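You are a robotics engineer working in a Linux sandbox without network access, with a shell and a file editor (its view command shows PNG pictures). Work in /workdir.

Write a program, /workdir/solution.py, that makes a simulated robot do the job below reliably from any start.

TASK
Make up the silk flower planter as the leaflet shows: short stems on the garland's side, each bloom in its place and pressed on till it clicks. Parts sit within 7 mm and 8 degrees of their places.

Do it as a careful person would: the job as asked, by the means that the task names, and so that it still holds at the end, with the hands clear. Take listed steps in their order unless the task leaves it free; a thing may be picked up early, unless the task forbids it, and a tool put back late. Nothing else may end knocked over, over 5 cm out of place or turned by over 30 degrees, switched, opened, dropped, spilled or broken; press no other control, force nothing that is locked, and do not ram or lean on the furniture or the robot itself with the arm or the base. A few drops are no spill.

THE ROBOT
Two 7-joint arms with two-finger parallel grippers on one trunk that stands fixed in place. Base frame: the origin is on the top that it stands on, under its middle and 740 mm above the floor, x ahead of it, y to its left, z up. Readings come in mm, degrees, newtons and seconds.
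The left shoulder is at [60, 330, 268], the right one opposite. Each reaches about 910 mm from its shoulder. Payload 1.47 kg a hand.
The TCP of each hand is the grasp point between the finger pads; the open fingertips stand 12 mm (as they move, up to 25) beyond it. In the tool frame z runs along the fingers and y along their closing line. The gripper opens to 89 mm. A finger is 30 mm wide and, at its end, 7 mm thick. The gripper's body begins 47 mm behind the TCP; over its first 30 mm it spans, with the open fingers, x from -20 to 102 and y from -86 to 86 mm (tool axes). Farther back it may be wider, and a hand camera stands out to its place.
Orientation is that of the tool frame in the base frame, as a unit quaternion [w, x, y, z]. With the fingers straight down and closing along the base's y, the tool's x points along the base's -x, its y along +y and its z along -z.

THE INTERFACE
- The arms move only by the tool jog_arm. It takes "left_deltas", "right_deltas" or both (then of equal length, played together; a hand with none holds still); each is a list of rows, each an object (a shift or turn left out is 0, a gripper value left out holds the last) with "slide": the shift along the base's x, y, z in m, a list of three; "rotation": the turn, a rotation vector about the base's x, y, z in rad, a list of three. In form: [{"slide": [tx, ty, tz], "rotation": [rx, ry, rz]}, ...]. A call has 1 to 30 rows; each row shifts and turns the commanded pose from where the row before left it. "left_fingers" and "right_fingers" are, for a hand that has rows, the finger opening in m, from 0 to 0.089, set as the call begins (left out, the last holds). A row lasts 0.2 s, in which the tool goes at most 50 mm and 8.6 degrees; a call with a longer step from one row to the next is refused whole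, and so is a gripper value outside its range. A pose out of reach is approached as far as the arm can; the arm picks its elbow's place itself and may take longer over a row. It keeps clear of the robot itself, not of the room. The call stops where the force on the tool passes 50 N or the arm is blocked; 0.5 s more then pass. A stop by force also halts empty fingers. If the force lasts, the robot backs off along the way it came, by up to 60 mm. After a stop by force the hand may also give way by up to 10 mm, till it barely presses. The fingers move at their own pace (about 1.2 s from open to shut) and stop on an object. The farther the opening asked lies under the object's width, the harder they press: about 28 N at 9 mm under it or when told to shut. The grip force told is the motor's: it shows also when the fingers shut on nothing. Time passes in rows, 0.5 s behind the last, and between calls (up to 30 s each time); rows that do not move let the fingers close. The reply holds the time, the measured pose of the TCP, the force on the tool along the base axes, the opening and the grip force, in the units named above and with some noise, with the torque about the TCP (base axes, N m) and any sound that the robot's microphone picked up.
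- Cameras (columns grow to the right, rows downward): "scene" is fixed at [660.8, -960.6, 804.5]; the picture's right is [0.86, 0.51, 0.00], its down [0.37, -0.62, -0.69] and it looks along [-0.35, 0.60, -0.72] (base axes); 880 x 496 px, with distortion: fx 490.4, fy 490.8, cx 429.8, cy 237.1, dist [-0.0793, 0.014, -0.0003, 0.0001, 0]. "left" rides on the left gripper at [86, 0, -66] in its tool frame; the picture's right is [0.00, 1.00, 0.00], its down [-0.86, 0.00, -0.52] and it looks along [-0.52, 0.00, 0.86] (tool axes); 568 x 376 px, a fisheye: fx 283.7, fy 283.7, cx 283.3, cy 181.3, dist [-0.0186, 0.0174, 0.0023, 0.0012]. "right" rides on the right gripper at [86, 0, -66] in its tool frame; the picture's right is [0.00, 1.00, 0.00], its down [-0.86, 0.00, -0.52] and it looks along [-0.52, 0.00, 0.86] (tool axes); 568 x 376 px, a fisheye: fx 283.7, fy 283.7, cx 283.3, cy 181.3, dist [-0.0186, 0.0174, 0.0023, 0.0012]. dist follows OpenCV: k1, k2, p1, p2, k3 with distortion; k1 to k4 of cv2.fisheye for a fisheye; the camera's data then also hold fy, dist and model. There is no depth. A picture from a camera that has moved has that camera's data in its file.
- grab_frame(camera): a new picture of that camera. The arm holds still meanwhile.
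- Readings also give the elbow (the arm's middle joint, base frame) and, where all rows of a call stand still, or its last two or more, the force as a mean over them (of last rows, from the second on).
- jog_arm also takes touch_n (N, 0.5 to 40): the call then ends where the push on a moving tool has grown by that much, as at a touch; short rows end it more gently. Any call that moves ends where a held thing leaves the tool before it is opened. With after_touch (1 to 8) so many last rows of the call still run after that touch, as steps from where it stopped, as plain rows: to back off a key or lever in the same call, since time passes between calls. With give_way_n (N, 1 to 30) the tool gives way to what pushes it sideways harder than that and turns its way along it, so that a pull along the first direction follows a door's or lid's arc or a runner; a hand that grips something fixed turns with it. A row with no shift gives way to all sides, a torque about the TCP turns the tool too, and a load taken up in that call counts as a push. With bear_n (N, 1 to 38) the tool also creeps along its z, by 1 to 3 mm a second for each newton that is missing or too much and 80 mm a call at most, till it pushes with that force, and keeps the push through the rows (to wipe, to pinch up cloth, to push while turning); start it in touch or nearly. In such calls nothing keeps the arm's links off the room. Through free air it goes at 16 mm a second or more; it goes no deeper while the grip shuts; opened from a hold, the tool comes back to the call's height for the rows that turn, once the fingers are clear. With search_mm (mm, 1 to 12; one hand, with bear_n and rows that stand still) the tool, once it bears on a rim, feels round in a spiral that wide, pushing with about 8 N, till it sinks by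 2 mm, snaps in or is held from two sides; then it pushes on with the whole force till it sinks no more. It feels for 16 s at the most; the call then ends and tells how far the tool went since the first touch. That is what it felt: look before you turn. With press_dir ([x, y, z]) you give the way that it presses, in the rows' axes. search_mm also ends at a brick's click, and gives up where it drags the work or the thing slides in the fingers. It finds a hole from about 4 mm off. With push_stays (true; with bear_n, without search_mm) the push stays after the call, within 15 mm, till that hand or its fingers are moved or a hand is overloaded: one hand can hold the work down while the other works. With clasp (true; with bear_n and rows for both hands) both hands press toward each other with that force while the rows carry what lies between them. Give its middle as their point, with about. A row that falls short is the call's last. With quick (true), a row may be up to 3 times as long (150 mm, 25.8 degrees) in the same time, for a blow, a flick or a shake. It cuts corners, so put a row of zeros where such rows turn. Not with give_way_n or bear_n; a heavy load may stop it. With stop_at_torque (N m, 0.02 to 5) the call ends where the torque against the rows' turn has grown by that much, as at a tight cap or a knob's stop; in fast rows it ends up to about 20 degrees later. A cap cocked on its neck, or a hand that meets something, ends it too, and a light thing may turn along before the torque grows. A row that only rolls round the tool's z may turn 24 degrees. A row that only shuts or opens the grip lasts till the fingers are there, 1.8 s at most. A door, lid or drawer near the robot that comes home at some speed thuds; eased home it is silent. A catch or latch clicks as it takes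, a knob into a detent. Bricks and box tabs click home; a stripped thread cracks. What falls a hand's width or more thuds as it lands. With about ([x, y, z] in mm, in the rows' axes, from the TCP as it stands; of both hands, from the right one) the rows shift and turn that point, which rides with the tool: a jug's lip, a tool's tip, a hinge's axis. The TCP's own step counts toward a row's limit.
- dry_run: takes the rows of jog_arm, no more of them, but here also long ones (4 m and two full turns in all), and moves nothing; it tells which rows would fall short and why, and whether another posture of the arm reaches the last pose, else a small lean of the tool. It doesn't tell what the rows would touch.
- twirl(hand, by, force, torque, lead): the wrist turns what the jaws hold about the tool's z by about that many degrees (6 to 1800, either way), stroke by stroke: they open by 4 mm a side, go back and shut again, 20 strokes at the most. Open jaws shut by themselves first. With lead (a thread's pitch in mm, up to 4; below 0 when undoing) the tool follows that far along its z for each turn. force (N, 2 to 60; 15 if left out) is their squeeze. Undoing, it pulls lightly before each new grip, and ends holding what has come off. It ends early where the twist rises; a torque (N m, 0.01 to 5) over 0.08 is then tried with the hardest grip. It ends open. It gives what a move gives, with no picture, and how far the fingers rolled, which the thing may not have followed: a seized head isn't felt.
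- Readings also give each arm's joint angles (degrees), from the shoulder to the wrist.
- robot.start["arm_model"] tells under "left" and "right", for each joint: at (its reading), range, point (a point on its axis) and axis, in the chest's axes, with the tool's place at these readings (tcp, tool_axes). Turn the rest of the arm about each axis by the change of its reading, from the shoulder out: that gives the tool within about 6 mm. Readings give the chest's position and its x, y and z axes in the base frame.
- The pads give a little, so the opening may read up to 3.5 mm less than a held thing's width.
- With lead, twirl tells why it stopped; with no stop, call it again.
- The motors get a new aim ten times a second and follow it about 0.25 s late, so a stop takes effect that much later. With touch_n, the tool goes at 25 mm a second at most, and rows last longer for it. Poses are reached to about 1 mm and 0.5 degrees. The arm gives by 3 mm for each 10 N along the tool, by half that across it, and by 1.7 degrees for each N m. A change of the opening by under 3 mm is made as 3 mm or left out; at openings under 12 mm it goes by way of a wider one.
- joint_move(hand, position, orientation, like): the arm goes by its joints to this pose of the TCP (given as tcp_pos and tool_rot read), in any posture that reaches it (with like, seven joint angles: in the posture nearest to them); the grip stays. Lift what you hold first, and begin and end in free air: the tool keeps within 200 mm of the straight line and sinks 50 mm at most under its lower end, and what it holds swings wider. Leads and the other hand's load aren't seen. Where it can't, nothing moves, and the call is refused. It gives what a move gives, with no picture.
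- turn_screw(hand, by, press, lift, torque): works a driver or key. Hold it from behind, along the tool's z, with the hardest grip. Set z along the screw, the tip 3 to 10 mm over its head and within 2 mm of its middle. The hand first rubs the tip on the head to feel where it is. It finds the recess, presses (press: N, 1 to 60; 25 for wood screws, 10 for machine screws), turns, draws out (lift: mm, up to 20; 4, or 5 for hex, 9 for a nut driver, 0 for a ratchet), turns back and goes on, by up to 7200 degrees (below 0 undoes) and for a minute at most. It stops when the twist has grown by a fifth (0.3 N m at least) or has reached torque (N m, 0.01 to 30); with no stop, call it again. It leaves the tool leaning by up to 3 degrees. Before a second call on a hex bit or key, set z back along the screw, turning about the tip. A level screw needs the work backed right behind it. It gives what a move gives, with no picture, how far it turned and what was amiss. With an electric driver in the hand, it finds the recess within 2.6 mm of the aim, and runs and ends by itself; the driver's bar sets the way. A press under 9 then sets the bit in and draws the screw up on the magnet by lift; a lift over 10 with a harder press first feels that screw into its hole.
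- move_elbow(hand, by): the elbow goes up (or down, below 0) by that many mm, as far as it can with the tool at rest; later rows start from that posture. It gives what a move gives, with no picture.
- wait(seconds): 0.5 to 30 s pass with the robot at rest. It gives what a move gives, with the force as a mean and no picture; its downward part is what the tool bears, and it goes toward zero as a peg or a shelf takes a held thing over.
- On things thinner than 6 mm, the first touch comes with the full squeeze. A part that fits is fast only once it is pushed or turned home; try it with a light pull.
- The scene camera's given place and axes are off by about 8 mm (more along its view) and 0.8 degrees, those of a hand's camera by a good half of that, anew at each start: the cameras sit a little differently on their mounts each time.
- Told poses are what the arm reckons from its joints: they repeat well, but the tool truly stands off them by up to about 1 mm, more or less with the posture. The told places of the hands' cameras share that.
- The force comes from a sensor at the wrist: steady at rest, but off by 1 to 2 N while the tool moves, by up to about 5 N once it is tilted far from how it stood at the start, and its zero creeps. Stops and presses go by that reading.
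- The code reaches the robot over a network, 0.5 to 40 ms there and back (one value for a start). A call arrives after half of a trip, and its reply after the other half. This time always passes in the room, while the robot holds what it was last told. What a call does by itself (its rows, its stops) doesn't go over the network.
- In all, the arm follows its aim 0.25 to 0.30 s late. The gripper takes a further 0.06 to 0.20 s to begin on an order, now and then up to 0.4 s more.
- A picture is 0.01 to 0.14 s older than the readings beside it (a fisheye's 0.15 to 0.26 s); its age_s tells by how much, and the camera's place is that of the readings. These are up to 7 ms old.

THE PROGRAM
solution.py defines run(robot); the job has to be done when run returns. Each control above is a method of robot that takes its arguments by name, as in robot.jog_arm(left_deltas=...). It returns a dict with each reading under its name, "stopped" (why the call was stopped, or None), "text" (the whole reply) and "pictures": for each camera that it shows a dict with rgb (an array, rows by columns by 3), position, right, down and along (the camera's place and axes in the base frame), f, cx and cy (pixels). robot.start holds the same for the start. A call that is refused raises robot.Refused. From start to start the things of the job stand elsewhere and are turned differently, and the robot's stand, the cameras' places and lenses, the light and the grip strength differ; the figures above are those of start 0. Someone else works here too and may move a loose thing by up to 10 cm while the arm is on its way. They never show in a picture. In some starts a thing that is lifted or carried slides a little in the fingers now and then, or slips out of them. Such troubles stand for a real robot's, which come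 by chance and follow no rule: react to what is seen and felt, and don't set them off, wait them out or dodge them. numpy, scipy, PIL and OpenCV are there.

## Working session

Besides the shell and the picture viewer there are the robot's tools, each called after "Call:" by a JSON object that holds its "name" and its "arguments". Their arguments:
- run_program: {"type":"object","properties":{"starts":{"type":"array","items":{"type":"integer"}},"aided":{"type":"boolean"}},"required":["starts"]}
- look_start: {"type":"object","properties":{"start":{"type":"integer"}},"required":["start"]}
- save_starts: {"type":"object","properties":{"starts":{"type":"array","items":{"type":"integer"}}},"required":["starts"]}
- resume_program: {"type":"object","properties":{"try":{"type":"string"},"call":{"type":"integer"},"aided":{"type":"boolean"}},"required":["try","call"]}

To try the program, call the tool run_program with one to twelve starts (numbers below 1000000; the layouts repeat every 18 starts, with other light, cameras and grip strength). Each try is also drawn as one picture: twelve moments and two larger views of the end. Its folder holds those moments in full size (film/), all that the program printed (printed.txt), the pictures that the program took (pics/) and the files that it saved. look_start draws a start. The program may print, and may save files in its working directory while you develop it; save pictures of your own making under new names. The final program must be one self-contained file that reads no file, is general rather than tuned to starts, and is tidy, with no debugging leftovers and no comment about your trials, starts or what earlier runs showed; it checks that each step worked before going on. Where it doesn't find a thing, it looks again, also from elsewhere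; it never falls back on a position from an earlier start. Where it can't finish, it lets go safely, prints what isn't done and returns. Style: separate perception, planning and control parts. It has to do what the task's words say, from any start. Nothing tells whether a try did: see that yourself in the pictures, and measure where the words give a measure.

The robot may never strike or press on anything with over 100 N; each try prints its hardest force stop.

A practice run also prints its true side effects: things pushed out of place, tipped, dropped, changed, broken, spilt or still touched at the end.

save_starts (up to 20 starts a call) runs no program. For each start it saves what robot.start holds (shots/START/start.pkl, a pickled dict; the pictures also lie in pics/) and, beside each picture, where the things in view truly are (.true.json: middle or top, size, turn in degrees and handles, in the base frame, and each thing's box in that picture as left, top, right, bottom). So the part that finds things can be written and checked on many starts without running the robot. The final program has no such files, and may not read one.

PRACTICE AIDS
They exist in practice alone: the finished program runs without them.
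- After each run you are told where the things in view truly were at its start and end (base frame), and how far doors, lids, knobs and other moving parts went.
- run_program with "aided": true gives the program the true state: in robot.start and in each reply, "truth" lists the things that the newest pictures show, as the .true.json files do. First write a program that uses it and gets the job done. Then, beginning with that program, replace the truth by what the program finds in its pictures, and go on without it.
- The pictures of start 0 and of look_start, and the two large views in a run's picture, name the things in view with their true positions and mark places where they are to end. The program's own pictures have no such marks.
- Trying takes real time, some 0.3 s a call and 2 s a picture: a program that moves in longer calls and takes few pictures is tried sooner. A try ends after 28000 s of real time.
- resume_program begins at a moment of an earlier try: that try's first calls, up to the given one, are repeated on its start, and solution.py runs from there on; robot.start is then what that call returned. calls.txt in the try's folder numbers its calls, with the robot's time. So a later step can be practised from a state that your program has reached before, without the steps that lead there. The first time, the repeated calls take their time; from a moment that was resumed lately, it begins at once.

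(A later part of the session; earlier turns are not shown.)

```bash
cd /workdir && cat src/p_grasp.py
```

```text
@dataclass
class Hold:
    """A way to grip: the thing as it then lies in the tool frame, the opening to come with and the one to ask."""
    load: object
    opening: float
    squeeze: float
    cost: float

    def tool_poses(self, thing):
        own = self.load.frames()[0].inverse()
        return [frame * own for frame in thing.frames()]

    def reach_down(self):
        """How much of a stem stands out beyond the fingers, toward its foot."""
        return ((np.array([(x, 0, fingertip(7)) for x in (-FINGER_HALF_WIDTH, FINGER_HALF_WIDTH)]) - self.load.foot)
                @ self.load.axis).min()


def holder_holds():
    """The holder hangs by the middle of its top edges, with the tool upright or slanted along it."""
    families = []
    for slant in (0, -13, 13, -25, 25):
        axes = turn((0, 1, 0), slant + 180)
        corner = np.array([-FINGER_HALF_WIDTH * np.sign(axes[0, 2] * abs(slant)), 0, fingertip(56)])
        top = Pose(corner * [0.3, 1, 1] + (13.5 + 0.7 * corner[0] * axes[0, 2]) * axes[:, 2], axes)
        holder = Crate("holder", top * Pose(-SIZES["holder"][2] * UP))
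        families.append([Hold(holder, opening, 46, abs(slant) + 76 - opening) for opening in (76, 68)])
    return families


def stem_holds(stem, mounting):
    """Stems are held in a corner of the pads, under the leaves or else over them. Above 0, the slant turns the foot
    toward the camera. The bite is how far the corner reaches past the stem. A standing stem turns its leaves aside."""
    slants = (45, 55, 36, 65) if mounting else (90, -90, 70, -115, 45, -135)
    spans = {52: 0, 108: 70} if stem.kind == "short" else {76: 0, 64: 8, 90: 12, 103: 25, 48: 40, 163: 70}
    families, pads = [], hand_spheres(8)
    for top, slant in itertools.product(spans, slants):
        axis, inward = turn((0, 1, 0), slant) @ -UP, np.sign(slant) * turn((0, 1, 0), slant)[:, 0]
        corner = np.array([-FINGER_HALF_WIDTH * np.sign(inward[0] + 1e-9 * slant), 0, fingertip(7)])
        families.append([])
        for bite, opening in itertools.product((10, 8, 6, 4.5, 3.3, 2.4), (26, 17)):
            along = top - min(bite * abs(axis[2] / axis[0]), 14) if abs(slant) <= 90 else top - 22
            load = Part(stem.kind, corner + bite * inward - along * axis, axis)
            cost = spans[top] + 10 * slants.index(slant) + 200 / bite - 20 + 1.5 * (26 - opening)
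            if stem.lean < 45 or clearance([load.leaves()], pads[:, :3], pads[:, 3]).min() > -3.5:
                families[-1].append(Hold(load, opening, 0, cost))
    return [family for family in families if family]


def bloom_holds(kind):
    """Blooms are held by their waist near a corner of the pads, with the socket slanted toward the camera."""
    families = []
    for slant in (30, 37, 22, 44, 12):
        axis = turn((0, 1, 0), slant) @ -UP
        families.append([])
        for inset, opening in itertools.product((11, 7), (62, 53)):
            point = np.array([inset - FINGER_HALF_WIDTH, 0, fingertip(BLOOM_WIDTH) - inset])
            cost = abs(slant - 30) + 3 * (11 - inset) + 1.5 * (62 - opening)
            families[-1].append(Hold(Part(kind, point - BLOOM_WAIST * axis, axis), opening, 35, cost))
    return families


def holds(thing, mounting):
    """Families of holds that turn the arm alike, the best first."""
    if thing.kind == "holder":
        families = holder_holds()
    else:
        families = stem_holds(thing, mounting) if thing.is_stem else bloom_holds(thing.kind)
    return sorted((sorted(family, key=lambda hold: hold.cost) for family in families), key=lambda family: family[0].cost)


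@dataclass
class Visit:
    """Straight moves at a thing or its place. The open fingers go between goal and aside; the load goes between
    goal, above and aloft. The posture is that in which the arm begins them."""
    goal: Pose
    aside: Pose
    above: Pose
    aloft: Pose
    cost: float
    posture: np.ndarray = None

    def path(self, picking):
        return [self.aside, self.goal, self.above, self.aloft][::1 if picking else -1]


@dataclass
class Transfer:
    hand: str
    hold: Hold
    thing: object
    place: object
    pick: Visit
    put: Visit
    mounting: bool

    @property
    def grip_cost(self):
        return self.hold.cost + self.pick.cost

    @property
    def cost(self):
        return self.grip_cost + self.put.cost


HOVER = 65.0
LEAST_GAP, TIGHT_GAP, GOOD_GAP, TABLE_GAP = 1.0, 3.0, 12.0, 1.2


def grasp_gaps(room, centres, radii):
    """Like clearance, but foliage counts as a tight fit even some way into it."""
    leaves = clearance([solid for solid in room if isinstance(solid, Foliage)], centres, radii)
    rest = clearance([solid for solid in room if not isinstance(solid, Foliage)], centres, radii)
    return np.minimum(rest, np.maximum(leaves, TIGHT_GAP + 0.25 * (leaves - TIGHT_GAP)))


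def sweep(room, spheres, poses, shifts):
    """For straight ways that begin at the poses, the gap of each sphere at each step."""
    centres = carried(spheres, np.array([pose.R for pose in poses]), np.array([pose.p for pose in poses]))
    return grasp_gaps(room, centres + np.multiply.outer(np.linspace(0, 1, 6), shifts)[:, :, None], spheres[:, 3])


def tightness(gaps):
    """The cost of sweeps; infinite where they come too near."""
    each = gaps.min(0)
    least = each.min(1)
    costs = 1.5 * norm(np.maximum(GOOD_GAP - each, 0)) + 25 * np.maximum(TIGHT_GAP - least, 0)
    return np.where(least > LEAST_GAP, costs, np.inf)


def ways_out(room, spheres, poses, ways):
    """For each pose, the shift along the best of its ways that leads into free air, and its cost."""
    shifts = HOVER * unit([np.broadcast_to(way, (len(poses), 3)) for way in ways])
    sweeps = [sweep(room, spheres, poses, shift) for shift in shifts]
    costs = np.array([tightness(gaps) + 2 * np.maximum(TRAVEL_GAP - gaps[-1].min(1), 0) + 2 * k for k, gaps in enumerate(sweeps)])
    return shifts[costs.argmin(0), np.arange(len(poses))], costs.min(0)


def free_goals(room, spheres, goals):
    centres = carried(spheres, np.array([goal.R for goal in goals]), np.array([goal.p for goal in goals]))
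    above = np.flatnonzero((centres[..., 2] - spheres[:, 3]).min(1) > TABLE_GAP)
    return [goals[k] for k, gap in zip(above, grasp_gaps(room, centres[above], spheres[:, 3]).min(1)) if gap > LEAST_GAP]


def visits(room, hold, thing, rise):
    """The visits at which the gripper stays clear of the room (less the table). The load is free so high above.

    A stem may graze what it lies against."""
    spheres = hand_spheres(hold.opening)
    goals = free_goals(room, spheres, hold.tool_poses(thing))
    if not goals:
        return []
    back, aboves = -np.array([goal.R[:, 2] for goal in goals]), [goal.shifted(rise * UP) for goal in goals]
    if thing.kind in STEM_LENGTH:
        ways = [level(back), level(back) + 0.2 * UP] if thing.lean < 45 else [UP, back + UP]
    else:
        ways = [UP] if thing.kind == "holder" else [back, thing.axis, level(back) + 0.3 * UP]
    asides, open_costs = ways_out(room, spheres, goals, ways)
    load, at_rest = hold.load.spheres(), thing.spheres()
    load[:, 3] -= np.maximum(TIGHT_GAP - clearance(room, at_rest[:, :3], at_rest[:, 3]), 0) * (thing.kind in STEM_LENGTH)
    loaded = np.vstack([hand_spheres(hold.squeeze + 9), load])
    alofts, load_costs = ways_out(room, loaded, aboves, [UP, back + UP, level(back) + 0.3 * UP])
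    costs = open_costs + 0.5 * load_costs
    if thing.kind in STEM_LENGTH and thing.lean > 45:
        costs += 60 * np.abs([goal.R[2, 1] for goal in goals])
    return [Visit(goal, goal.shifted(aside), above, above.shifted(aloft), cost)
            for goal, aside, above, aloft, cost in zip(goals, asides, aboves, alofts, costs) if np.isfinite(cost)]


def best_visit(space, here, options, picking):
    """The visit that the arm can make most easily, with its posture; None if it can make none."""
    if not options:
        return None
    options = sorted(options, key=lambda visit: visit.cost)[::len(options) // 25 + 1]
    index, q, slack = postures(space, [visit.path(picking)[0] for visit in options], max(6, 72 // len(options)), here)
    costs = np.array([options[k].cost for k in index]) + 0.5 * strain(q) + 0.08 * effort(q, here) + np.maximum(15 - slack, 0)
    for k in np.argsort(costs)[:12]:
        if follow(space, q[k], options[index[k]].path(picking)[1:]) is not None:
            return replace(options[index[k]], cost=costs[k], posture=q[k])
    return None


def sunk(thing):
    """How far a thing has to rise to be out of the planter or a hole, or off a stem's pin."""
    if thing.kind == "holder":
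        return SIZES["planter"][2] - PLANTER_FLOOR if thing.seated else 15.0
    if thing.kind in STEM_LENGTH:
        tops = np.array([SIZES["block"][2], SIZES["holder"][2] + PLANTER_FLOOR]) - thing.foot[2]
        return tops[int(thing.foot[2] > 15)] if thing.lean < 45 else 20.0
    return PIN + 1


def drop_point(hold, place):
    """Where the load is let go: a stem goes as far down as the fingers allow, and sinks the rest."""
    if place.kind not in STEM_LENGTH:
        return place
    if place.lean < 45:
        return place.placed(Pose(max(HOLE_DEPTH + 3.5 - hold.reach_down(), 0) * UP))
    spheres = hand_spheres(hold.opening)
    lowest = max((pose.out(spheres[:, :3])[:, 2] - spheres[:, 3]).min() for pose in hold.tool_poses(place))
    return place.placed(Pose(max(2.5 - lowest, 0.5) * UP))


def put_visits(room, hold, place):
    drop = drop_point(hold, place)
    return visits(room, hold, drop, sunk(drop) + 14)


def wary(visit, misses):
    """The visit, at a higher cost if grips like its own have failed."""
    alike = sum(np.all(np.array(visit.goal.gap(miss)) < (7, 20)) for miss in misses)
    return replace(visit, cost=visit.cost + 45 * alike)


def plan_transfer(space, here, room, thing, place, mounting, misses):
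    """The best way for this arm to take the thing to the place; None if there is none."""
    best = None
    for family in holds(thing, mounting):
        if best and family[0].cost > best.cost - 25:
            break
        options = []
        for hold in family:
            if len(options) == 3:
                break
            picks = [wary(visit, misses) for visit in visits(room, hold, thing, sunk(thing) + 14)]
            puts = put_visits(room, hold, place) if picks else []
            if puts:
                options.append((hold.cost + min(v.cost for v in picks) + min(v.cost for v in puts), hold, picks, puts))
        for _, hold, picks, puts in sorted(options, key=lambda option: option[0])[:2]:
            pick = best_visit(space, here, picks, picking=True)
            put = pick and best_visit(space, pick.posture, puts, picking=False)
            if put:
                plan = Transfer(space.arm.hand, hold, thing, place, pick, put, mounting)
                best = min(best or plan, plan, key=lambda plan: plan.cost)
                break
    return best


@dataclass
class Entry:
    """The holder leaning into the planter by one corner, which lies toward its end and its side."""
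    goal: Pose
    corner: np.ndarray
    end: np.ndarray
    side: np.ndarray
    DIP, PLAY, STANDOFF = 7.0, 2.0, 5.0

    def leans(self):
        """Corner down, long edge down, and level."""
        roll = turn(np.cross(UP, self.side), 12)
        return turn(np.cross(UP, self.end), 4) @ roll, roll, np.eye(3)

    def first_offset(self):
        return (SIZES["planter"][2] - PLANTER_FLOOR - self.DIP) * UP - self.STANDOFF * (self.end + self.side)

    def pose(self, lean, offset):
        return self.goal.turned(lean, self.corner).shifted(offset)


def best_entry(space, here, goal, holder):
    """The corner that leaves the gripper most room; the goal is the tool's pose when the holder is seated."""
    options = []
    for signs in itertools.product((1, -1), repeat=2):
        corner = holder.pose.out(np.array([*signs, 0]) * SIZES["holder"] / 2)
        entry = Entry(goal, corner, *(sign * axis for sign, axis in zip(signs, holder.pose.R.T)))
        pose = entry.pose(entry.leans()[0], entry.first_offset())
        path = follow(space, here, [pose])
        if path is not None:
            options.append((space.tool_gap(pose.p[None], pose.R[None])[0] - 0.1 * strain(path[-1])[0], entry))
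    if not options:
        raise Trouble("the arm can't lean the holder into the planter")
    return max(options, key=lambda option: option[0])[1]


def covering(thing, parts):
    """The stems that lie across a thing."""
    if thing.kind == "holder":
        return [part for part in parts if thing.box.distance(part.probes() - 12 * UP).min() < 0]
    line = thing.at(np.linspace(0, thing.length, 40))
    above = []
    for stem in parts:
        if stem is not thing and stem.is_stem:
            points = stem.at(np.linspace(0, stem.length, 60))
            over = (cdist(level(line), level(points)) < (5 if thing.is_stem else 18)) & (points[:, 2] > line[:, 2:] + 2)
            above += [stem] * bool(over.any())
    return above


def resting_places(scene, thing, shoulder):
    """Places on bare table at which a thing could be set down, the handiest for an arm first."""
    spots = scene.table.points(45.0).reshape(-1, 3)
    spots = spots[scene.table.holds(spots, 110) & (np.abs(norm(spots - level(shoulder)) - 440) < 230) & (spots[:, 0] > 100)]
    room, options = scene.room([thing]) + scene.fixtures, []
    for spot in spots[clearance(room, spots + 15 * UP, 0.0) > 40]:
        outward = bearing(spot - shoulder)
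        cost = 0.1 * abs(norm(spot - level(shoulder)) - 470) + 0.08 * norm(spot - thing.middle)
        if thing.kind in BLOOMS:
            options.append((cost, Part(thing.kind, spot, UP)))
        for yaw in range(-180, 180, 45) if thing.kind not in BLOOMS else []:
            if thing.kind == "holder":
                options.append((cost, Crate("holder", upright(spot, outward + yaw))))
            else:
                axis = unit(heading(outward + 180 + yaw) + 18 / (thing.length - 42) * UP)
                options.append((cost + 0.2 * max(abs(yaw) - 60, 0), Part(thing.kind, spot - level(axis) * thing.length / 2 + 3 * UP, axis)))
    places = []
    for _, place in sorted(options, key=lambda option: option[0]):
        spheres = place.spheres()
        if clearance(room, spheres[:, :3], spheres[:, 3]).min() > 28 and all(norm(place.middle - seen.middle) > 40 for seen in places):
            bare, other = votes(shown(scene.views, level(spheres[:, :3]), scene.walls()), TABLE, PALE)
            if (bare > other).mean() > 0.9:
                places.append(place)
                if len(places) == 8:
                    break
    return places


class Planner:
    """Chooses the arm, the thing and the way. The stations map each hand, the likelier first, to its space and joints;
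    the misses are the tool poses of grips that have failed."""
    EASY, HARD = 85.0, 150.0

    def __init__(self, scene, stations, misses):
        self.scene, self.stations, self.misses = scene, stations, misses

    def transfer(self, hand, thing, place, mounting, without=()):
        room = self.scene.room([thing, *without])
        space, here = self.stations[hand]
        if norm(thing.middle - space.arm.shoulder) > 950 or norm(place.middle - space.arm.shoulder) > 950:
            return None
        return plan_transfer(space.among(room + [TABLE_TOP]), here, room, thing, place, mounting, self.misses)

    def direct(self, things, place, without=()):
        """The best way to bring one of the things to the place. A change of arms counts against it."""
        best, least = None, np.inf
        for number, hand in enumerate(self.stations):
            for thing in things if least > self.EASY + 40 * number else []:
                plan = self.transfer(hand, thing, place, True, without)
                if plan and plan.cost + 35 * number < least:
                    best, least = plan, plan.cost + 35 * number
                if least < self.EASY:
                    break
        return best

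    def aside(self, thing, place=None):
        """A way to set a thing down where it is free, and from where it can be brought to the place, if one is given."""
        shoulders = [space.arm.shoulder for space, _ in self.stations.values()]
        shoulder = min(shoulders, key=lambda p: norm(p - (place or thing).middle))
        for spot in resting_places(self.scene, thing, shoulder):
            plans = [plan for hand in self.stations if (plan := self.transfer(hand, thing, spot, False))]
            onward = plans and place and self.direct([spot], place, [thing])
            if plans and (not place or onward and onward.grip_cost < self.EASY):
                return min(plans, key=lambda plan: plan.cost)
        return None

    def can_take(self, thing, without=()):
        room = self.scene.room([thing, *without])
        for family in holds(thing, False):
            options = [visit for hold in family[-3:] for visit in visits(room, hold, thing, sunk(thing) + 14)]
            if any(best_visit(space.among(room + [TABLE_TOP]), here, options, picking=True) for space, here in self.stations.values()):
                return True
        return False

    def blockers(self, thing):
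        """The parts that keep a thing from being taken, the worst first."""
        gaps = {part: cdist(part.probes(), thing.probes()).min() for part in self.scene.loose if part is not thing}
        near = [part for part in sorted(gaps, key=gaps.get)[:3] if gaps[part] < 120]
        if self.can_take(thing) or not self.can_take(thing, near):
            return []
        return sorted(near, key=lambda part: not self.can_take(thing, [part]))

    def next_move(self, kind, place):
        """A transfer to the place or else one that prepares it: of a part to a handier spot, or out of the way."""
        loose = self.scene.loose
        things = [self.scene.holder] if kind == "holder" else [part for part in loose if part.kind == kind]
        free = [thing for thing in things if not covering(thing, loose)]
        plan = self.direct(free, place)
        if plan and (plan.cost < self.HARD or plan.grip_cost < self.EASY):
            return plan
        for thing in free:
            detour = self.aside(thing, place)
            if detour and (not plan or detour.pick.cost < plan.pick.cost - 15):
                return detour
        if plan:
            return plan
        for thing in things:
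            for part in covering(thing, loose) or self.blockers(thing):
                detour = not covering(part, loose) and self.aside(part)
                if detour:
                    return detour
        raise Trouble(f"no way is found to bring {name(place)} to its place")
```

```bash
cd /workdir && cat src/r_rig.py; sed -n 1,200p src/s_job.py
```

```text
# ======================================================================================
# Control
# ======================================================================================

WIDE_OPEN = 88.0
WIDTHS = {"holder": (52, 59), "long": (3.5, 11), "short": (3.5, 11), **dict.fromkeys(BLOOMS, (34, 49))}


def other(hand):
    return HANDS[1 - HANDS.index(hand)]


class Rig:
    """The robot's readings, cameras and plain moves."""

    def __init__(self, robot):
        self.robot, self.state = robot, robot.start
        self.arms = {hand: Arm(hand, self.state["arm_model"][hand], self.state["chest position"]) for hand in HANDS}
        self.cameras = {name: Camera() for name in ("scene", *HANDS)}
        self.loads = dict.fromkeys(HANDS)

    def joints(self, hand):
        return np.array(self.state[hand + "_joint angles"], float)

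    def pose(self, hand):
        return Pose(self.state[hand + "_tcp_pos"], Rotation.from_quat(np.roll(self.state[hand + "_tool_rot"], -1)).as_matrix())

    def opening(self, hand):
        return float(np.clip(self.state[hand + "_grip_width"], 0, 89))

    def force(self, hand):
        return np.array(self.state[hand + "_force"], float)

    def heard(self, sound):
        return any(sound in line for line in self.state["text"].splitlines() if "heard" in line)

    def grips(self, hand, kind):
        """Whether the fingers press on something as wide as a thing of this kind."""
        low, high = WIDTHS[kind]
        return low < self.opening(hand) < high and self.state[hand + "_grip_force"] > 5

    def held(self):
        """The loads by hand, as they now lie in the room."""
        return {hand: load.placed(self.pose(hand)) for hand, load in self.loads.items() if load}

    def tool_spheres(self, hand):
        load = self.loads[hand]
        return np.vstack([hand_spheres(self.opening(hand))] + ([load.spheres()] if load else []))

    def solids(self, hand, berth=35.0):
        return self.arms[hand].solids(self.joints(hand), self.tool_spheres(hand), berth)

    def space(self, hand, room, tool_spheres=None):
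        tool_spheres = self.tool_spheres(hand) if tool_spheres is None else tool_spheres
        return Space(self.arms[hand], tool_spheres, room, CAMERA_POLE + self.solids(other(hand)))

    def photo(self, camera):
        self.state = self.robot.wait(seconds=0.5)
        picture = self.robot.grab_frame(camera=camera)["pictures"][camera]
        spheres, grippers = [POLE_SPHERES], {}
        for hand in HANDS:
            *links, _ = self.solids(hand, berth=0)
            grippers[hand] = placed_spheres(hand_spheres(self.opening(hand)), self.pose(hand)) + [0, 0, 0, 1]
            spheres += [np.column_stack([balls.centres, balls.radii + 6]) for balls in links]
            spheres += [grippers[hand], self.arms[hand].flange]
            if self.loads[hand]:
                spheres.append(placed_spheres(self.loads[hand].spheres(), self.pose(hand)) + [0, 0, 0, 2])
        tool = self.pose(camera) if camera in HANDS else None
        return View(picture, self.cameras[camera], np.vstack(spheres), tool, grippers.get(camera))

    def travel(self, space, goal):
        """Go by the joints to a posture, round whatever is in the way."""
        hand = space.arm.hand
        for _ in range(4):
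            path = route(space, self.joints(hand), goal)
            if path is None:
                break
            if all(self._swing(space.arm, corner, corner is path[-1]) for corner in path):
                return
        raise Trouble(f"the {hand} arm finds no free way")

    def _swing(self, arm, goal, last):
        """One straight line of the joints, in steps that the arm accepts. False if it takes a posture of its own."""
        start = self.joints(arm.hand)
        stops = list(np.linspace(goal, start, int(effort(start, goal) / 55) + 2)[:-1])
        while stops:
            q = stops[-1]
            if not self._joint_move(arm, q):
                if effort(start, q) > 8:
                    stops.append((start + q) / 2)
                    continue
                self.glide(arm.hand, arm.pose(q), leeway=16.0)
            start = stops.pop()
            planned, taken = arm.link_centres(*arm.links([q, self.joints(arm.hand)]))[:, arm.link_of >= 3]
            if norm(planned - taken).max() > 60 and (stops or not last):
                return False
        return True

    def _joint_move(self, arm, q):
        pose = arm.pose(q)
        try:
            self.state = self.robot.joint_move(
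                hand=arm.hand, position=pose.p.tolist(), like=q.tolist(),
                orientation=np.roll(Rotation.from_matrix(pose.R).as_quat(), 1).tolist())
        except self.robot.Refused:
            return False
        if self.state["stopped"]:
            raise Trouble(f"the {arm.hand} arm was stopped on its way: {self.state['stopped']}")
        return True

    def jog(self, hand, rows, **options):
        self.state = self.robot.jog_arm(**{hand + "_deltas": rows}, **options)
        return self.state["stopped"]

    def feel(self, hand, goal, touch, creep=0.0):
        """Go in a straight line, slowly over the last mm, till something pushes back. Returns how far the goal still is."""
        start = self.pose(hand)
        distance, angle = start.gap(goal)
        slow = np.linspace(min(creep, distance), 0, int(min(creep, distance) / 1.5) + 2 if creep else 1)
        brisk = np.linspace(distance, slow[0], int(max((distance - slow[0]) / 20, angle / 6)) + 2)
        shares = -np.diff(np.concatenate([brisk, slow[1:]])) / max(distance, 1e-6)
        turns = np.where(np.arange(len(shares)) < len(brisk) - 1, 1 / (len(brisk) - 1), 0)
        spin = Rotation.from_matrix(goal.R @ start.R.T).as_rotvec()
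        rows = [{"slide": (share * (goal.p - start.p) / 1000).tolist(), "rotation": (part * spin).tolist()}
                for share, part in zip(shares, turns)]
        stopped = self.jog(hand, rows, touch_n=touch)
        if stopped and "as was asked" not in stopped:
            raise Trouble(f"the {hand} arm was stopped: {stopped}")
        return (goal.p - self.pose(hand).p) @ unit(goal.p - start.p)

    def glide(self, hand, goal, touch=8.0, leeway=4.0):
        """Go in a straight line through what should be free air."""
        for _ in range(2):
            self.feel(hand, goal, touch)
            distance, angle = self.pose(hand).gap(goal)
            if self.state["stopped"] or distance < 2.5 and angle < 2:
                break
        if distance > leeway or angle > 0.75 * leeway:
            raise Trouble(f"the {hand} hand came to a stop {distance:.0f} mm from its aim")

    def shift(self, hand, by):
        """A plain short move, which may press on something."""
        stopped = self.jog(hand, [{"slide": (np.asarray(by) / 1000).tolist()}])
        if stopped:
            raise Trouble(f"the {hand} arm was stopped: {stopped}")

    def fingers(self, hand, opening):
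        self.jog(hand, [{"slide": [0, 0, 0]}], **{hand + "_fingers": opening / 1000})
        return self.opening(hand)


SAFE_HEIGHT, SURVEY_HEIGHT = 313.0, 425.0
HEXAGONS = np.vstack([np.zeros(3), heading(np.array([0, 180, 60, 240, 120, 300])),
                      1.73 * heading(np.array([30, 210, 330, 150, 90, 270])), 2 * heading(np.array([0, 180]))])


class Job:
    """The leaflet's steps. One hand works while the other waits; after any trouble the table is looked over anew."""
    MOST_TROUBLES, MOST_MOVES = 14, 45

    def __init__(self, robot):
        self.rig = Rig(robot)
        self.scene = self.hand = self.hold = None
        self.surveyed, self.way_back, self.misses = False, [], []
        self.calibrated, self.refined = set(), set()

    # ---- The whole job

    def run(self):
        troubles, in_doubt = 0, True
        for _ in range(self.MOST_MOVES):
            try:
                if in_doubt:
                    self.recover()
                    self.survey()
                    self.put_loads_aside()
                    in_doubt = False
                if self.scene.open_steps():
                    self.advance()
                else:
                    self.check_result()
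                    break
            except (Trouble, self.rig.robot.Refused) as trouble:
                print(f"Trouble: {trouble}.")
                in_doubt, troubles = True, troubles + 1
                if troubles > self.MOST_TROUBLES:
                    break
        self.finish()

    def advance(self):
        """Do the next thing that the leaflet asks for, or prepare it."""
        scene, step = self.scene, self.scene.open_steps()[0]
        if scene.seated and not scene.garland_known:
            return self.find_garland()
        if scene.seated and not scene.mounted:
            for hand in (other(self.hand), self.hand):
                self.refine_camera(hand)
        shoulder = self.rig.arms[self.nearest_hand()].shoulder
        hole = max(step, key=lambda hole: norm(scene.place(hole, step[hole]).middle - shoulder))
        plan = self.pick(self.planner().next_move(step[hole], scene.place(hole, step[hole])))
        if plan is None:
            return
        if not plan.mounting:
            self.set_down([plan.place])
        elif step[hole] == "holder":
            self.seat_holder(plan)
        elif step[hole] in STEM_LENGTH:
            self.plant_stem(plan, hole)
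        else:
            self.press_bloom(plan, hole)

    def check_result(self):
        """Look the finished planter over from both ends of its front."""
        self.use(self.nearest_hand())
        middle = self.scene.holder.pose.out((0, 0, 150))
        views = self.inspect(middle, 270, 45, bearing(self.scene.holder.pose.R[:, 1]))
        for key in self.scene.mounted:
            if presence(self.scene.standing(*key), views, self.scene.walls()) < 0:
                raise Trouble(f"{name(self.scene.mounted[key])} is not at hole {key[0]}")

    def finish(self):
        try:
            self.recover()
            self.put_loads_aside()
            if self.hand:
                self.park(self.hand)
        except (Trouble, self.rig.robot.Refused) as trouble:
            print(f"The hand stays where it is: {trouble}.")
        steps = self.scene.open_steps() if self.scene else STEPS
        print("Not done: " + ", ".join(kind for step in steps for kind in step.values()) if steps else "The planter is made up.")

    def recover(self):
        """Open fingers that have lost their load, and draw back into free air."""
        rig = self.rig
        for hand, load in rig.held().items():
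            if not rig.grips(hand, load.kind):
                rig.loads[hand] = None
                rig.fingers(hand, self.hold.opening)
        while self.way_back:
            rig.feel(self.hand, self.way_back.pop(), 15.0)

    def put_loads_aside(self):
        for hand, load in self.rig.held().items():
            self.use(hand)
            self.set_down(resting_places(self.scene, load, self.rig.arms[hand].shoulder))

    # ---- Arms

    def room(self):
        if self.surveyed:
            return self.scene.room() + [TABLE_TOP]
        return [self.scene.table.wall(), TABLE_TOP, Unexplored(self.scene.table, [arm.shoulder for arm in self.rig.arms.values()])]

    def space(self):
        return self.rig.space(self.hand, self.room())

    def nearest_hand(self):
        table = self.scene.table
        work = self.scene.crates["planter"].middle if "planter" in self.scene.crates else table.frame.out([*(table.low + table.high) / 2, 0])
        return min(HANDS, key=lambda hand: norm(self.rig.arms[hand].shoulder - work))

    def planner(self):
        """A planner that counts on the working arm making way for the other."""
        rig, stations = self.rig, {}
        for hand in (self.nearest_hand(), other(self.nearest_hand())):
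            rest = rig.solids(other(hand))[:None if hand == self.hand else 1]
            stations[hand] = Space(rig.arms[hand], hand_spheres(50), [], CAMERA_POLE + rest), rig.joints(hand)
        return Planner(self.scene, stations, self.misses)

    def park(self, hand):
        table, space = self.scene.table, self.rig.space(hand, self.room())
        middle = table.frame.into(self.rig.arms[self.nearest_hand()].shoulder)[0]
        work = Box(table.frame, (middle - 420, table.low[1] + 140, 0), (middle + 420, table.high[1] - 150, 600))
        self.rig.travel(space, parking(space, self.rig.joints(hand), work))

    def use(self, hand):
        if hand != self.hand:
            self.hand = hand
            self.park(other(hand))

    # ---- Looking

    def inspect(self, target, distance, slant, yaw, sides=(-1, 1), near=None):
        """Close pictures of a point from either side of a yaw, in postures like the one given."""
        rig, views = self.rig, []
        for side in sides:
            space = self.space()
            poses, costs = viewpoints(target, distance, slant, yaw, side, [view.pose.p for view in views])
            found = best_posture(space, rig.joints(self.hand) if near is None else near, poses, costs)
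            if found:
                rig.travel(space, found[1])
                views.append(rig.photo(self.hand))
        if not views:
            raise Trouble("no free place is found to look from")
        return views

    def survey(self):
        """Look the table over from above, with more pictures and with the other hand as long as something is missing."""
        rig = self.rig
        overview = rig.photo("scene")
        if self.scene is None:
            feet = [Turned(level(arm.shoulder), UP, [(0, 75), (300, 75)]) for arm in rig.arms.values()]
            self.scene = Scene(find_table(overview), CAMERA_POLE + feet)
        scene = self.scene
        held = list(rig.held().values())
        height = SURVEY_HEIGHT + 70 * len(held)
        for hand in HANDS:
            self.rise(hand, height + 15)
        self.surveyed, views = False, []
        coverage = Coverage(spots_to_survey(overview, scene.table, [arm.shoulder for arm in rig.arms.values()]), height)
        near = self.nearest_hand()
        for hand, most in ((near, 9), (other(near), 4), (near, 6), (other(near), 5)):
            self.use(hand)
            views += self.sweep(coverage, most)
            if hand not in self.calibrated:
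                views += self.calibrate(views)
            scene.take_stock([view for view in views if any(view.camera is rig.cameras[known] for known in self.calibrated)])
            if not scene.unseen(held):
                break
            coverage.wanted += 1
        needed = ["holder", "planter"] + [kind for step in scene.open_steps()[:1] for kind in step.values()]
        if any(kind not in [thing.kind for thing in [*scene.crates.values(), *scene.loose, *held]] for kind in needed):
            raise Trouble("not found: " + ", ".join(scene.unseen(held)))
        self.surveyed = True

    def rise(self, hand, height):
        """Bring a hand up over whatever may stand on the table."""
        rig = self.rig
        space = rig.space(hand, (self.scene.room() if self.scene.crates else [self.scene.table.wall()]) + [TABLE_TOP])
        pose = rig.pose(hand)
        lack = SAFE_HEIGHT - (pose.out(space.tool_spheres[:, :3])[:, 2] - space.tool_spheres[:, 3]).min()
        if lack > 0 and lack < 60 and follow(space, rig.joints(hand), [pose.shifted(lack * UP)]) is not None:
            rig.glide(hand, pose.shifted(lack * UP))
        elif lack > 0:
            poses = [looking(level(pose.p) + shift + height * UP, 0, 25, yaw) for yaw in range(0, 360, 45) for shift in 90 * HEXAGONS[:7]]
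            found = best_posture(space, rig.joints(hand), poses)
            if found:
                rig.travel(space, found[1])

    def sweep(self, coverage, most):
        rig, hand = self.rig, self.hand
        if not rig.loads[hand]:
            rig.fingers(hand, WIDE_OPEN)
        views = [rig.photo(hand)]
        coverage.add(views[0])
        for _ in range(most):
            posture = coverage.next_posture(self.space(), rig.joints(hand), views[0])
            if posture is None:
                break
            rig.travel(self.space(), posture)
            views.append(rig.photo(hand))
```

```bash
cd /workdir && sed -n 200,470p src/s_job.py; cat tmp/spy.py
```

```text
            views.append(rig.photo(hand))
            coverage.add(views[-1])
        return views

    def calibrate(self, views):
        """Learn how the hand's camera sits from pictures of the holder's holes; returns the pictures taken for it."""
        camera = self.rig.cameras[self.hand]
        for view in views:
            view.renew()
        floor = PLANTER_FLOOR if self.scene.seated else 0.0
        holder = self.scene.holder if self.surveyed else find_crate("holder", views, self.scene.table, floor=floor, least=0.5)
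        if holder is None:
            return []
        top, yaw = holder.pose.out((0, 0, SIZES["holder"][2])), bearing(holder.pose.R[:, 1])
        close = [view for turned in (0, 120, 240) for view in self.inspect(top, 210 if self.surveyed else 330, 20, yaw + turned, sides=(0,))]
        own = [view for view in views if view.camera is camera] + close
        for reach in (18, 5):
            holder, count = fit_holes(holder, own, [camera], reach)
            for view in own:
                view.renew()
        if count >= 8:
            self.calibrated.add(self.hand)
        if self.surveyed:
            self.scene.confirm(close, top)
        return close

    def refine_camera(self, hand):
        """Calibrate from close by, once, if that hand can get there."""
        if hand not in self.refined and norm(level(self.scene.holder.middle - self.rig.arms[hand].shoulder)) < 820:
            self.use(hand)
            self.calibrate(self.scene.views)
            self.refined.add(hand)

    def find_garland(self):
        self.use(self.nearest_hand())
        planter, views = self.scene.crates["planter"], []
        shoulder = self.rig.arms[self.hand].shoulder
        for side, along in itertools.product((1, -1), (0, 1)):
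            inward = planter.pose.R[:, 1] * np.sign(planter.pose.R[:, 1] @ (planter.middle - shoulder)) * side
            views += self.inspect(planter.middle - 38 * inward, 210, 52, bearing(inward), sides=(along,))
            self.scene.confirm(views[-1:], planter.middle)
            self.scene.turn_to_garland(views)
            if self.scene.garland_known:
                return
        raise Trouble("the garland is not seen on either side")

    # ---- Picking

    def pick(self, plan):
        """Look closely at the thing, plan anew, and take it up. Returns the plan that is followed, if one is left."""
        rig, scene, hand = self.rig, self.scene, plan.hand
        self.refine_camera(hand)
        self.use(hand)
        views = self.inspect(plan.thing.middle, 200, self.slant_for(plan.thing), yaw_of(plan.pick.goal), near=plan.pick.posture)
        scene.confirm(views, plan.thing.middle)
        thing = scene.restudy(plan.thing, views)
        plan = self.planner().transfer(hand, thing, plan.place, plan.mounting)
        if plan is None:
            return None
        self.hold, visit = plan.hold, plan.pick
        rig.fingers(hand, self.hold.opening)
        rig.travel(self.space(), visit.posture)
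        view = rig.photo(hand)
        scene.confirm([view], thing.middle)
        self.way_back = [visit.aside]
        self.misses.append(visit.goal)
        self.grip(visit.goal, thing)
        rig.loads[hand] = thing.placed(rig.pose(hand).inverse())
        scene.remove(thing)
        self.way_back = [visit.aloft, visit.above]
        self.withdraw()
        if not rig.grips(hand, thing.kind):
            raise Trouble(f"{name(thing)} did not come along")
        self.misses.pop()
        return plan

    @staticmethod
    def slant_for(thing):
        return 20 if thing.kind == "holder" else 55 if thing.kind in BLOOMS or thing.lean < 45 else 28

    def grip(self, goal, thing):
        rig, hand = self.rig, self.hand
        short = rig.feel(hand, goal, 5.0, creep=8)
        if short > 3.5 or rig.pose(hand).gap(goal)[0] > 4.5:
            raise Trouble(f"the fingers came to a stop {short:.0f} mm short of {name(thing)}")
        if rig.state["stopped"]:
            rig.shift(hand, 1.5 * UP)
        width = rig.fingers(hand, self.hold.squeeze)
        if not rig.grips(hand, thing.kind):
            rig.fingers(hand, self.hold.opening)
            raise Trouble(f"the fingers closed to {width:.0f} mm on {name(thing)}")

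    def withdraw(self):
        while self.way_back:
            self.rig.glide(self.hand, self.way_back.pop(), touch=12.0)

    # ---- Putting

    def check_load(self, view):
        """Take in how the load lies in the fingers now."""
        rig, hand = self.rig, self.hand
        if not rig.grips(hand, rig.loads[hand].kind):
            raise Trouble(f"{name(rig.loads[hand])} is no longer in the hand")
        rig.loads[hand] = study_load(rig.loads[hand], view) or rig.loads[hand]
        self.hold = replace(self.hold, load=rig.loads[hand])

    def bring(self, places):
        """Carry the load to just above the first of the places that the arm can reach.

        Returns that place, the visit, and a picture from there."""
        rig, hand = self.rig, self.hand
        for place in places:
            space = self.space()
            visit = best_visit(space, rig.joints(hand), put_visits(self.scene.room(), self.hold, place), picking=False)
            if visit:
                rig.travel(space, visit.posture)
                self.way_back = [visit.aloft]
                rig.glide(hand, visit.above)
                view = rig.photo(hand)
                self.check_load(view)
                self.scene.confirm([view], place.middle)
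                return place, visit, view
        raise Trouble(f"{name(rig.loads[hand])} can't be brought to its place as it is held")

    def aim(self, visit, place):
        """The tool pose, like the visit's, at which the load as it lies now is let go at the place."""
        held = self.rig.loads[self.hand].placed(visit.goal)
        goal = held.motion_to(drop_point(self.hold, place)) * visit.goal
        distance, angle = goal.gap(visit.goal)
        if distance > 14 or angle > 10:
            raise Trouble(f"{name(place)} has shifted in the hand")
        return goal

    def let_go(self, visit):
        rig, hand = self.rig, self.hand
        rig.fingers(hand, self.hold.opening)
        rig.loads[hand] = None
        self.way_back = [rig.pose(hand).shifted(visit.aside.p - visit.goal.p)]
        self.withdraw()

    def probe(self, goal, depth, spacing, touch):
        """Lower the load past a rim that lies so far above the goal. Where it meets the rim, try beside.

        Returns the goal as far aside as it went in."""
        rig, hand = self.rig, self.hand
        for offset in spacing * HEXAGONS @ turn(UP, yaw_of(goal)).T:
            aim = goal.shifted(offset)
            rig.glide(hand, aim.shifted((depth + 4) * UP))
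            if rig.feel(hand, aim.shifted((depth - 7) * UP), touch, creep=11) < 2.5:
                return aim
            rig.shift(hand, (aim.p[2] + depth + 4 - rig.pose(hand).p[2]) * UP)
        raise Trouble(f"{name(rig.loads[hand])} does not go in")

    def sink(self, goal, touch, leeway):
        """Lower the load to the goal or till it bears, which must be within the leeway."""
        short = self.rig.feel(self.hand, goal, touch, creep=8)
        if short > leeway:
            raise Trouble(f"{name(self.rig.loads[self.hand])} sticks {short:.0f} mm above its place")

    def seat_holder(self, plan):
        scene, planter = self.scene, self.scene.crates["planter"]
        views = self.inspect(planter.middle + 26 * UP, 250, 25, yaw_of(plan.put.goal), near=plan.put.posture)
        scene.confirm(views, planter.middle)
        self.check_load(views[-1])
        scene.add(fit_rim(planter, views))
        place, visit, _ = self.bring([scene.place(None, "holder")])
        goal = self.enter_planter(self.aim(visit, place), place)
        self.sink(goal.shifted(-1.5 * UP), 8.0, 5.0)
        holder = self.rig.loads[self.hand].placed(self.rig.pose(self.hand)).pose
        scene.add(Crate("planter", upright(level(holder.p), bearing(holder.R[:, 0]))))
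        scene.add(scene.place(None, "holder"))
        self.let_go(visit)

    def enter_planter(self, goal, place):
        """Dip a corner of the holder in, bring it up against the end wall and then the side wall, and level it.

        Returns the goal as far aside as the walls turned out to be."""
        rig, hand = self.rig, self.hand
        entry = best_entry(rig.space(hand, self.room(), hand_spheres(rig.opening(hand))), rig.joints(hand), goal, place)
        leans, offset, stroke = entry.leans(), entry.first_offset(), entry.STANDOFF + entry.PLAY + 2.5
        rig.glide(hand, entry.pose(leans[0], offset + (entry.DIP + 6) * UP))
        self.sink(entry.pose(leans[0], offset), 4.0, 2.5)
        for wall, lean, then in zip((entry.end, entry.side), leans, leans[1:]):
            short = rig.feel(hand, entry.pose(lean, offset + stroke * wall), 4.0, creep=stroke)
            offset = offset + (stroke - short + entry.DIP * (lean @ UP) @ wall - entry.PLAY) * wall
            rig.glide(hand, entry.pose(then, offset))
        return goal.shifted(level(offset))

    def plant_stem(self, plan, hole):
        scene, kind = self.scene, plan.thing.kind
        top = scene.holder.pose.out(HOLES[hole])
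        views = self.inspect(top, 200, 28, yaw_of(plan.put.goal), near=plan.put.posture)
        scene.confirm(views, top)
        self.check_load(views[-1])
        scene.restudy_holder(views)
        place, visit, view = self.bring([scene.place(hole, kind)])
        depth = sunk(drop_point(self.hold, place))
        self.sink(self.probe(self.aim(visit, place), depth, 3.5, 3.5), 4.0, max(depth - 14, 3))
        scene.mount(hole, place)
        self.let_go(visit)
        self.check_stem(hole, visit)

    def check_stem(self, hole, visit):
        """Make sure that a stem has sunk to the bottom of its hole."""
        scene, kind = self.scene, stem_for(hole)
        place = scene.place(hole, kind)
        views = self.inspect(place.at(place.length - 45), 190, 60, yaw_of(visit.goal))
        stem, share, _ = best_stem(place.middle, UP, views, scene.walls(), [kind])
        if share < 0.25 or norm(stem.tip - place.tip) > 6:
            del scene.mounted[hole, kind]
            raise Trouble(f"{name(place)} does not stand at the bottom of hole {hole}")
        scene.mount(hole, stem)

    def press_bloom(self, plan, hole):
        rig, scene, hand, kind = self.rig, self.scene, self.hand, plan.thing.kind
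        tip = scene.standing(hole, stem_for(hole)).tip
        views = self.inspect(tip - 15 * UP, 170, 58, yaw_of(plan.put.goal), near=plan.put.posture)
        scene.confirm(views, tip)
        self.check_load(views[-1])
        scene.restudy_stem(hole, views)
        _, visit, view = self.bring([scene.place(hole, kind)])
        scene.restudy_stem(hole, views + [view.bare()] * 3)
        place = scene.place(hole, kind)
        idle = rig.force(hand)
        self.press(self.probe(self.aim(visit, place), sunk(place), 2.5, 3.0), idle)
        scene.mount(hole, place)
        self.let_go(visit)

    def press(self, goal, idle):
        """Push the bloom straight down, bit by bit, till it clicks; then take the push off."""
        rig, hand = self.rig, self.hand
        start = asked = rig.pose(hand).p
        try:
            while not rig.heard("snap"):
                here = rig.pose(hand).p
                if norm(rig.force(hand) - idle) > 42 or here[2] < goal.p[2] - 9:
                    raise Trouble(f"{name(rig.loads[hand])} does not click")
                step = 0.7 * level(start - here) - 1.2 * UP
                rig.shift(hand, step)
                asked = asked + step
        finally:
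            if not rig.state["stopped"]:
                rig.shift(hand, rig.pose(hand).p - asked)

    def set_down(self, places):
        """Put the load on the table. One that meets it early, as it lies askew in the fingers, is pressed level."""
        place, visit, _ = self.bring(places)
        goal = self.aim(visit, place).shifted(-1.0 * UP)
        if self.rig.feel(self.hand, goal, 3.5, creep=8) > 8:
            self.rig.feel(self.hand, goal, 8.0, creep=8)
        self.scene.add(place)
        self.let_go(visit)


def yaw_of(tool):
    """The way that the hand's camera faces, seen from above."""
    return bearing(tool.R[:, 1]) - 90


def run(robot):
    Job(robot).run()


# ---------------------------------------------------------------- dev only
import time, traceback, pickle
np.set_printoptions(suppress=True, precision=1, linewidth=200)
LOG = []; MOVES = []; FEELS = []
def say(*a):
    _print(f"[{SPY.n:3d} {SPY.t:4.0f}s c{time.process_time():3.0f}]", *a, file=OUT)
import io, builtins
OUT = io.StringIO(); _print = builtins.print; SAID = []
def print(*a): SAID.append(' '.join(map(str, a)))
def tpart(t):
    ax = heading(t['yaw']) * np.sin(np.radians(t['tilt'])) + UP * np.cos(np.radians(t['tilt']))
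    kind = t['name'].split()[0]; p = Part(kind, np.zeros(3), ax); c = np.array(t['centre'], float)
    if p.is_stem and t['tilt'] > 45: c = c + 3 * UP
    p.foot = c - ax * p.length / 2
    return p
def vs(thing):
    T = SPY.truth
    if not T: return ''
    if isinstance(thing, Crate):
        ts = [t for t in T if thing.kind in t['name'] and ('leaflet' in t['name']) == (thing.kind == 'leaflet')]
        if not ts: return 'no truth'
        t = ts[0]
        return f"err {thing.middle - t['centre']} yaw {(bearing(thing.pose.R[:, 0]) - t['yaw'] + 90) % 180 - 90:.2f} tilt {angle_between(thing.pose.R[:, 2], UP):.1f}/{t.get('tilt')}"
    ts = [t for t in T if t['name'].endswith('stem' if thing.is_stem else 'bloom')]
    if not ts: return 'no truth'
    c = thing.at(thing.length / 2)
    q = min((tpart(t) for t in ts), key=lambda q: norm(q.at(q.length / 2) - c))
    return f"err mid {c - q.at(q.length / 2)} foot {thing.foot - q.foot} tip {thing.tip - q.tip} lean {thing.lean:.1f}/{q.lean:.0f}"
class Spy:
    def __init__(s, r):
        s.r = r; s.start = r.start; s.Refused = r.Refused; s.truth = r.start.get('truth'); s.n = 0; s.d = r.start; s.t = 0; s.verbose = False; s.pics = 0
    def note(s, k, ok):
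        load = s.job.rig.loads[k['hand']]
        MOVES.append(dict(n=s.n, hand=k['hand'], ok=ok, like=k['like'], q={h: s.d[h + '_joint angles'] for h in HANDS}, load=load and dump(load), width=s.d[k['hand'] + '_grip_width']))
    def __getattr__(s, n):
        def f(**k):
            try: d = getattr(s.r, n)(**k)
            except s.Refused as e:
                say('REFUSED', n, str(e)[:60], np.round(k.get('like', 0)), np.array(s.d[k['hand'] + '_joint angles'])); s.note(k, False); raise
            if n == 'joint_move': s.note(k, True)
            s.d = {**s.d, **d}; s.n += 1; s.t = d.get('time_s', s.t)
            if n == 'grab_frame':
                s.truth = d.get('truth'); s.last = d['pictures'][k['camera']]; s.pics += 1
            if n == 'joint_move':
                dv = np.abs(np.array(d[k['hand'] + '_joint angles']) - k['like']).max()
                if dv > 25: say('dev', round(dv), np.round(k['like']), d[k['hand'] + '_joint angles'])
            heard = [l for l in d.get('text', '').splitlines() if 'heard' in l]
            if n == 'jog_arm' and (s.verbose or d.get('stopped') or heard):
                h = 'left' if 'left_deltas' in k else 'right'
                say('   jog', len(k[h + '_deltas']), np.array(d[h + '_tcp_pos']), 'F', np.array(d[h + '_force']), 'w', d[h + '_grip_width'], d[h + '_grip_force'], (d.get('stopped') or '')[:70], heard or '')
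            elif d.get('stopped') or heard: say('  ', n, d.get('stopped'), heard)
            return d
        return f
def wrap(cls, name, after=None, before=None):
    orig = getattr(cls, name)
    def f(self, *a, **k):
        if before: before(self, *a, **k)
        r = orig(self, *a, **k)
        if after: after(self, r, *a, **k)
        return r
    setattr(cls, name, f)
def _photo(rig, v, cam):
    pic = dict(SPY.last); pic['rgb'] = cv2.imencode('.jpg', np.asarray(pic['rgb']), [1, 97])[1]
    v.number = len(LOG)
    LOG.append(dict(cam=cam, tag=traceback.extract_stack()[-4].name, n=SPY.n, pic=pic, truth=SPY.truth, corr=rig.cameras[cam].correction.copy(),
                    load=rig.loads.get(cam) and dump(rig.loads[cam]), state={k: x for k, x in rig.state.items() if k not in ('pictures', 'truth')}))
def dump(t):
    return (t.kind, t.pose.p, t.pose.R) if isinstance(t, Crate) else (t.kind, t.foot, t.axis)
wrap(Rig, 'photo', _photo)
EVENTS = []
def event(what, scene, **k):
    EVENTS.append(dict(what=what, n=SPY.n, pics=len(LOG), crates=[dump(c) for c in scene.crates.values()], loose=[dump(p) for p in scene.loose],
                       mounted={key: dump(p) for key, p in scene.mounted.items()}, **k))
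def _stock(sc, r, views):
    event('stock', sc, views=[v.number for v in views])
    say('stock', len(views), 'views; unseen', sc.unseen(), '|', ' '.join(f"{t.kind}{t.middle.round().astype(int).tolist()}".replace(' ', '') for t in sc.things()))
wrap(Scene, 'take_stock', _stock)
wrap(Job, 'calibrate', lambda j, r, v: say('calib', j.hand, j.rig.cameras[j.hand].correction.round(2).tolist(), j.hand in j.calibrated))
wrap(Job, 'find_garland', lambda j, r: say('garland', j.scene.garland_known, round(bearing(j.scene.holder.pose.R[:, 0]))))
def plan_text(p):
    return f"{p.hand} {p.thing.kind} {p.thing.middle} -> {p.place.middle} mount {p.mounting} cost {p.hold.cost:.0f}+{p.pick.cost:.0f}+{p.put.cost:.0f} open {p.hold.opening}"
wrap(Planner, 'next_move', lambda s, p, *a: say('PLAN', plan_text(p)), lambda s, kind, place: event('plan', s.scene, kind=kind, place=dump(place)))
wrap(Scene, 'restudy', lambda s, r, t, v: say('restudy', r.kind, 'moved', r.middle - t.middle, vs(r)), lambda s, t, v: event('restudy', s, thing=dump(t), views=[x.number for x in v]))
wrap(Scene, 'restudy_holder', lambda s, r, v: say('holder', vs(s.holder)))
wrap(Scene, 'restudy_stem', lambda s, r, h, v: say('stem', h, vs(s.standing(h, stem_for(h)))), lambda s, h, v: event('restudy_stem', s, hole=h, views=[x.number for x in v]))
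wrap(Job, 'check_stem', lambda j, r, h, v: say('stem stands', h, vs(j.scene.standing(h, stem_for(h)))), lambda j, h, v: event('check_stem', j.scene, hole=h))
wrap(Job, 'pick', lambda j, p, *a: say('picked', p and plan_text(p), 'w', j.rig.opening(j.hand)))
def _pre(j, v): j._was = j.rig.loads[j.hand]
def _post(j, r, v):
    now = j.rig.loads[j.hand]
    d = f"dfoot {now.foot - j._was.foot} dang {angle_between(now.axis, j._was.axis):.1f}" if isinstance(now, Part) else f"d {now.pose.p - j._was.pose.p} {now.pose.gap(j._was.pose)[1]:.1f}"
    say('load', d, '|', vs(now.placed(v.tool)))
wrap(Job, 'check_load', _post, _pre)
def _feel(rig, r, hand, goal, touch, creep=0):
    P = rig.pose(hand); FEELS.append((SPY.n, bool(rig.state['stopped']), P.p - goal.p, np.degrees(Rotation.from_matrix(P.R @ goal.R.T).as_rotvec())))
wrap(Rig, 'feel', _feel)
def _on(j, *a, **k): SPY.verbose = True
def _off(j, *a, **k): SPY.verbose = False
wrap(Job, 'probe', None, _on); wrap(Job, 'enter_planter', None, _on); wrap(Job, 'let_go', None, _off); wrap(Job, 'recover', None, _off); wrap(Job, 'grip', _off, _on)
_init = Trouble.__init__
def _trouble(self, *a):
    _init(self, *a); say('TROUBLE', a[0], [f.name for f in traceback.extract_stack()[-6:-1] if f.name != 'f'])
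Trouble.__init__ = _trouble
Job.MOST_TROUBLES = 7
def run(robot):
    global SPY
    SPY = Spy(robot); job = SPY.job = Job(SPY)
    try: job.run()
    except Exception as e:
        traceback.print_exc(file=OUT); SAID.append('CRASH ' + repr(e))
    say('end; pictures', SPY.pics)
    open('log.txt', 'w').write(OUT.getvalue()); _print(' | '.join(SAID)[-420:])
    t = job.scene.table
    pickle.dump(dict(log=LOG, events=EVENTS, moves=MOVES, feels=FEELS, model=robot.start['arm_model'], table=(t.frame.p, t.frame.R, t.low, t.high), truth=[]), open('data.pkl', 'wb'))
```

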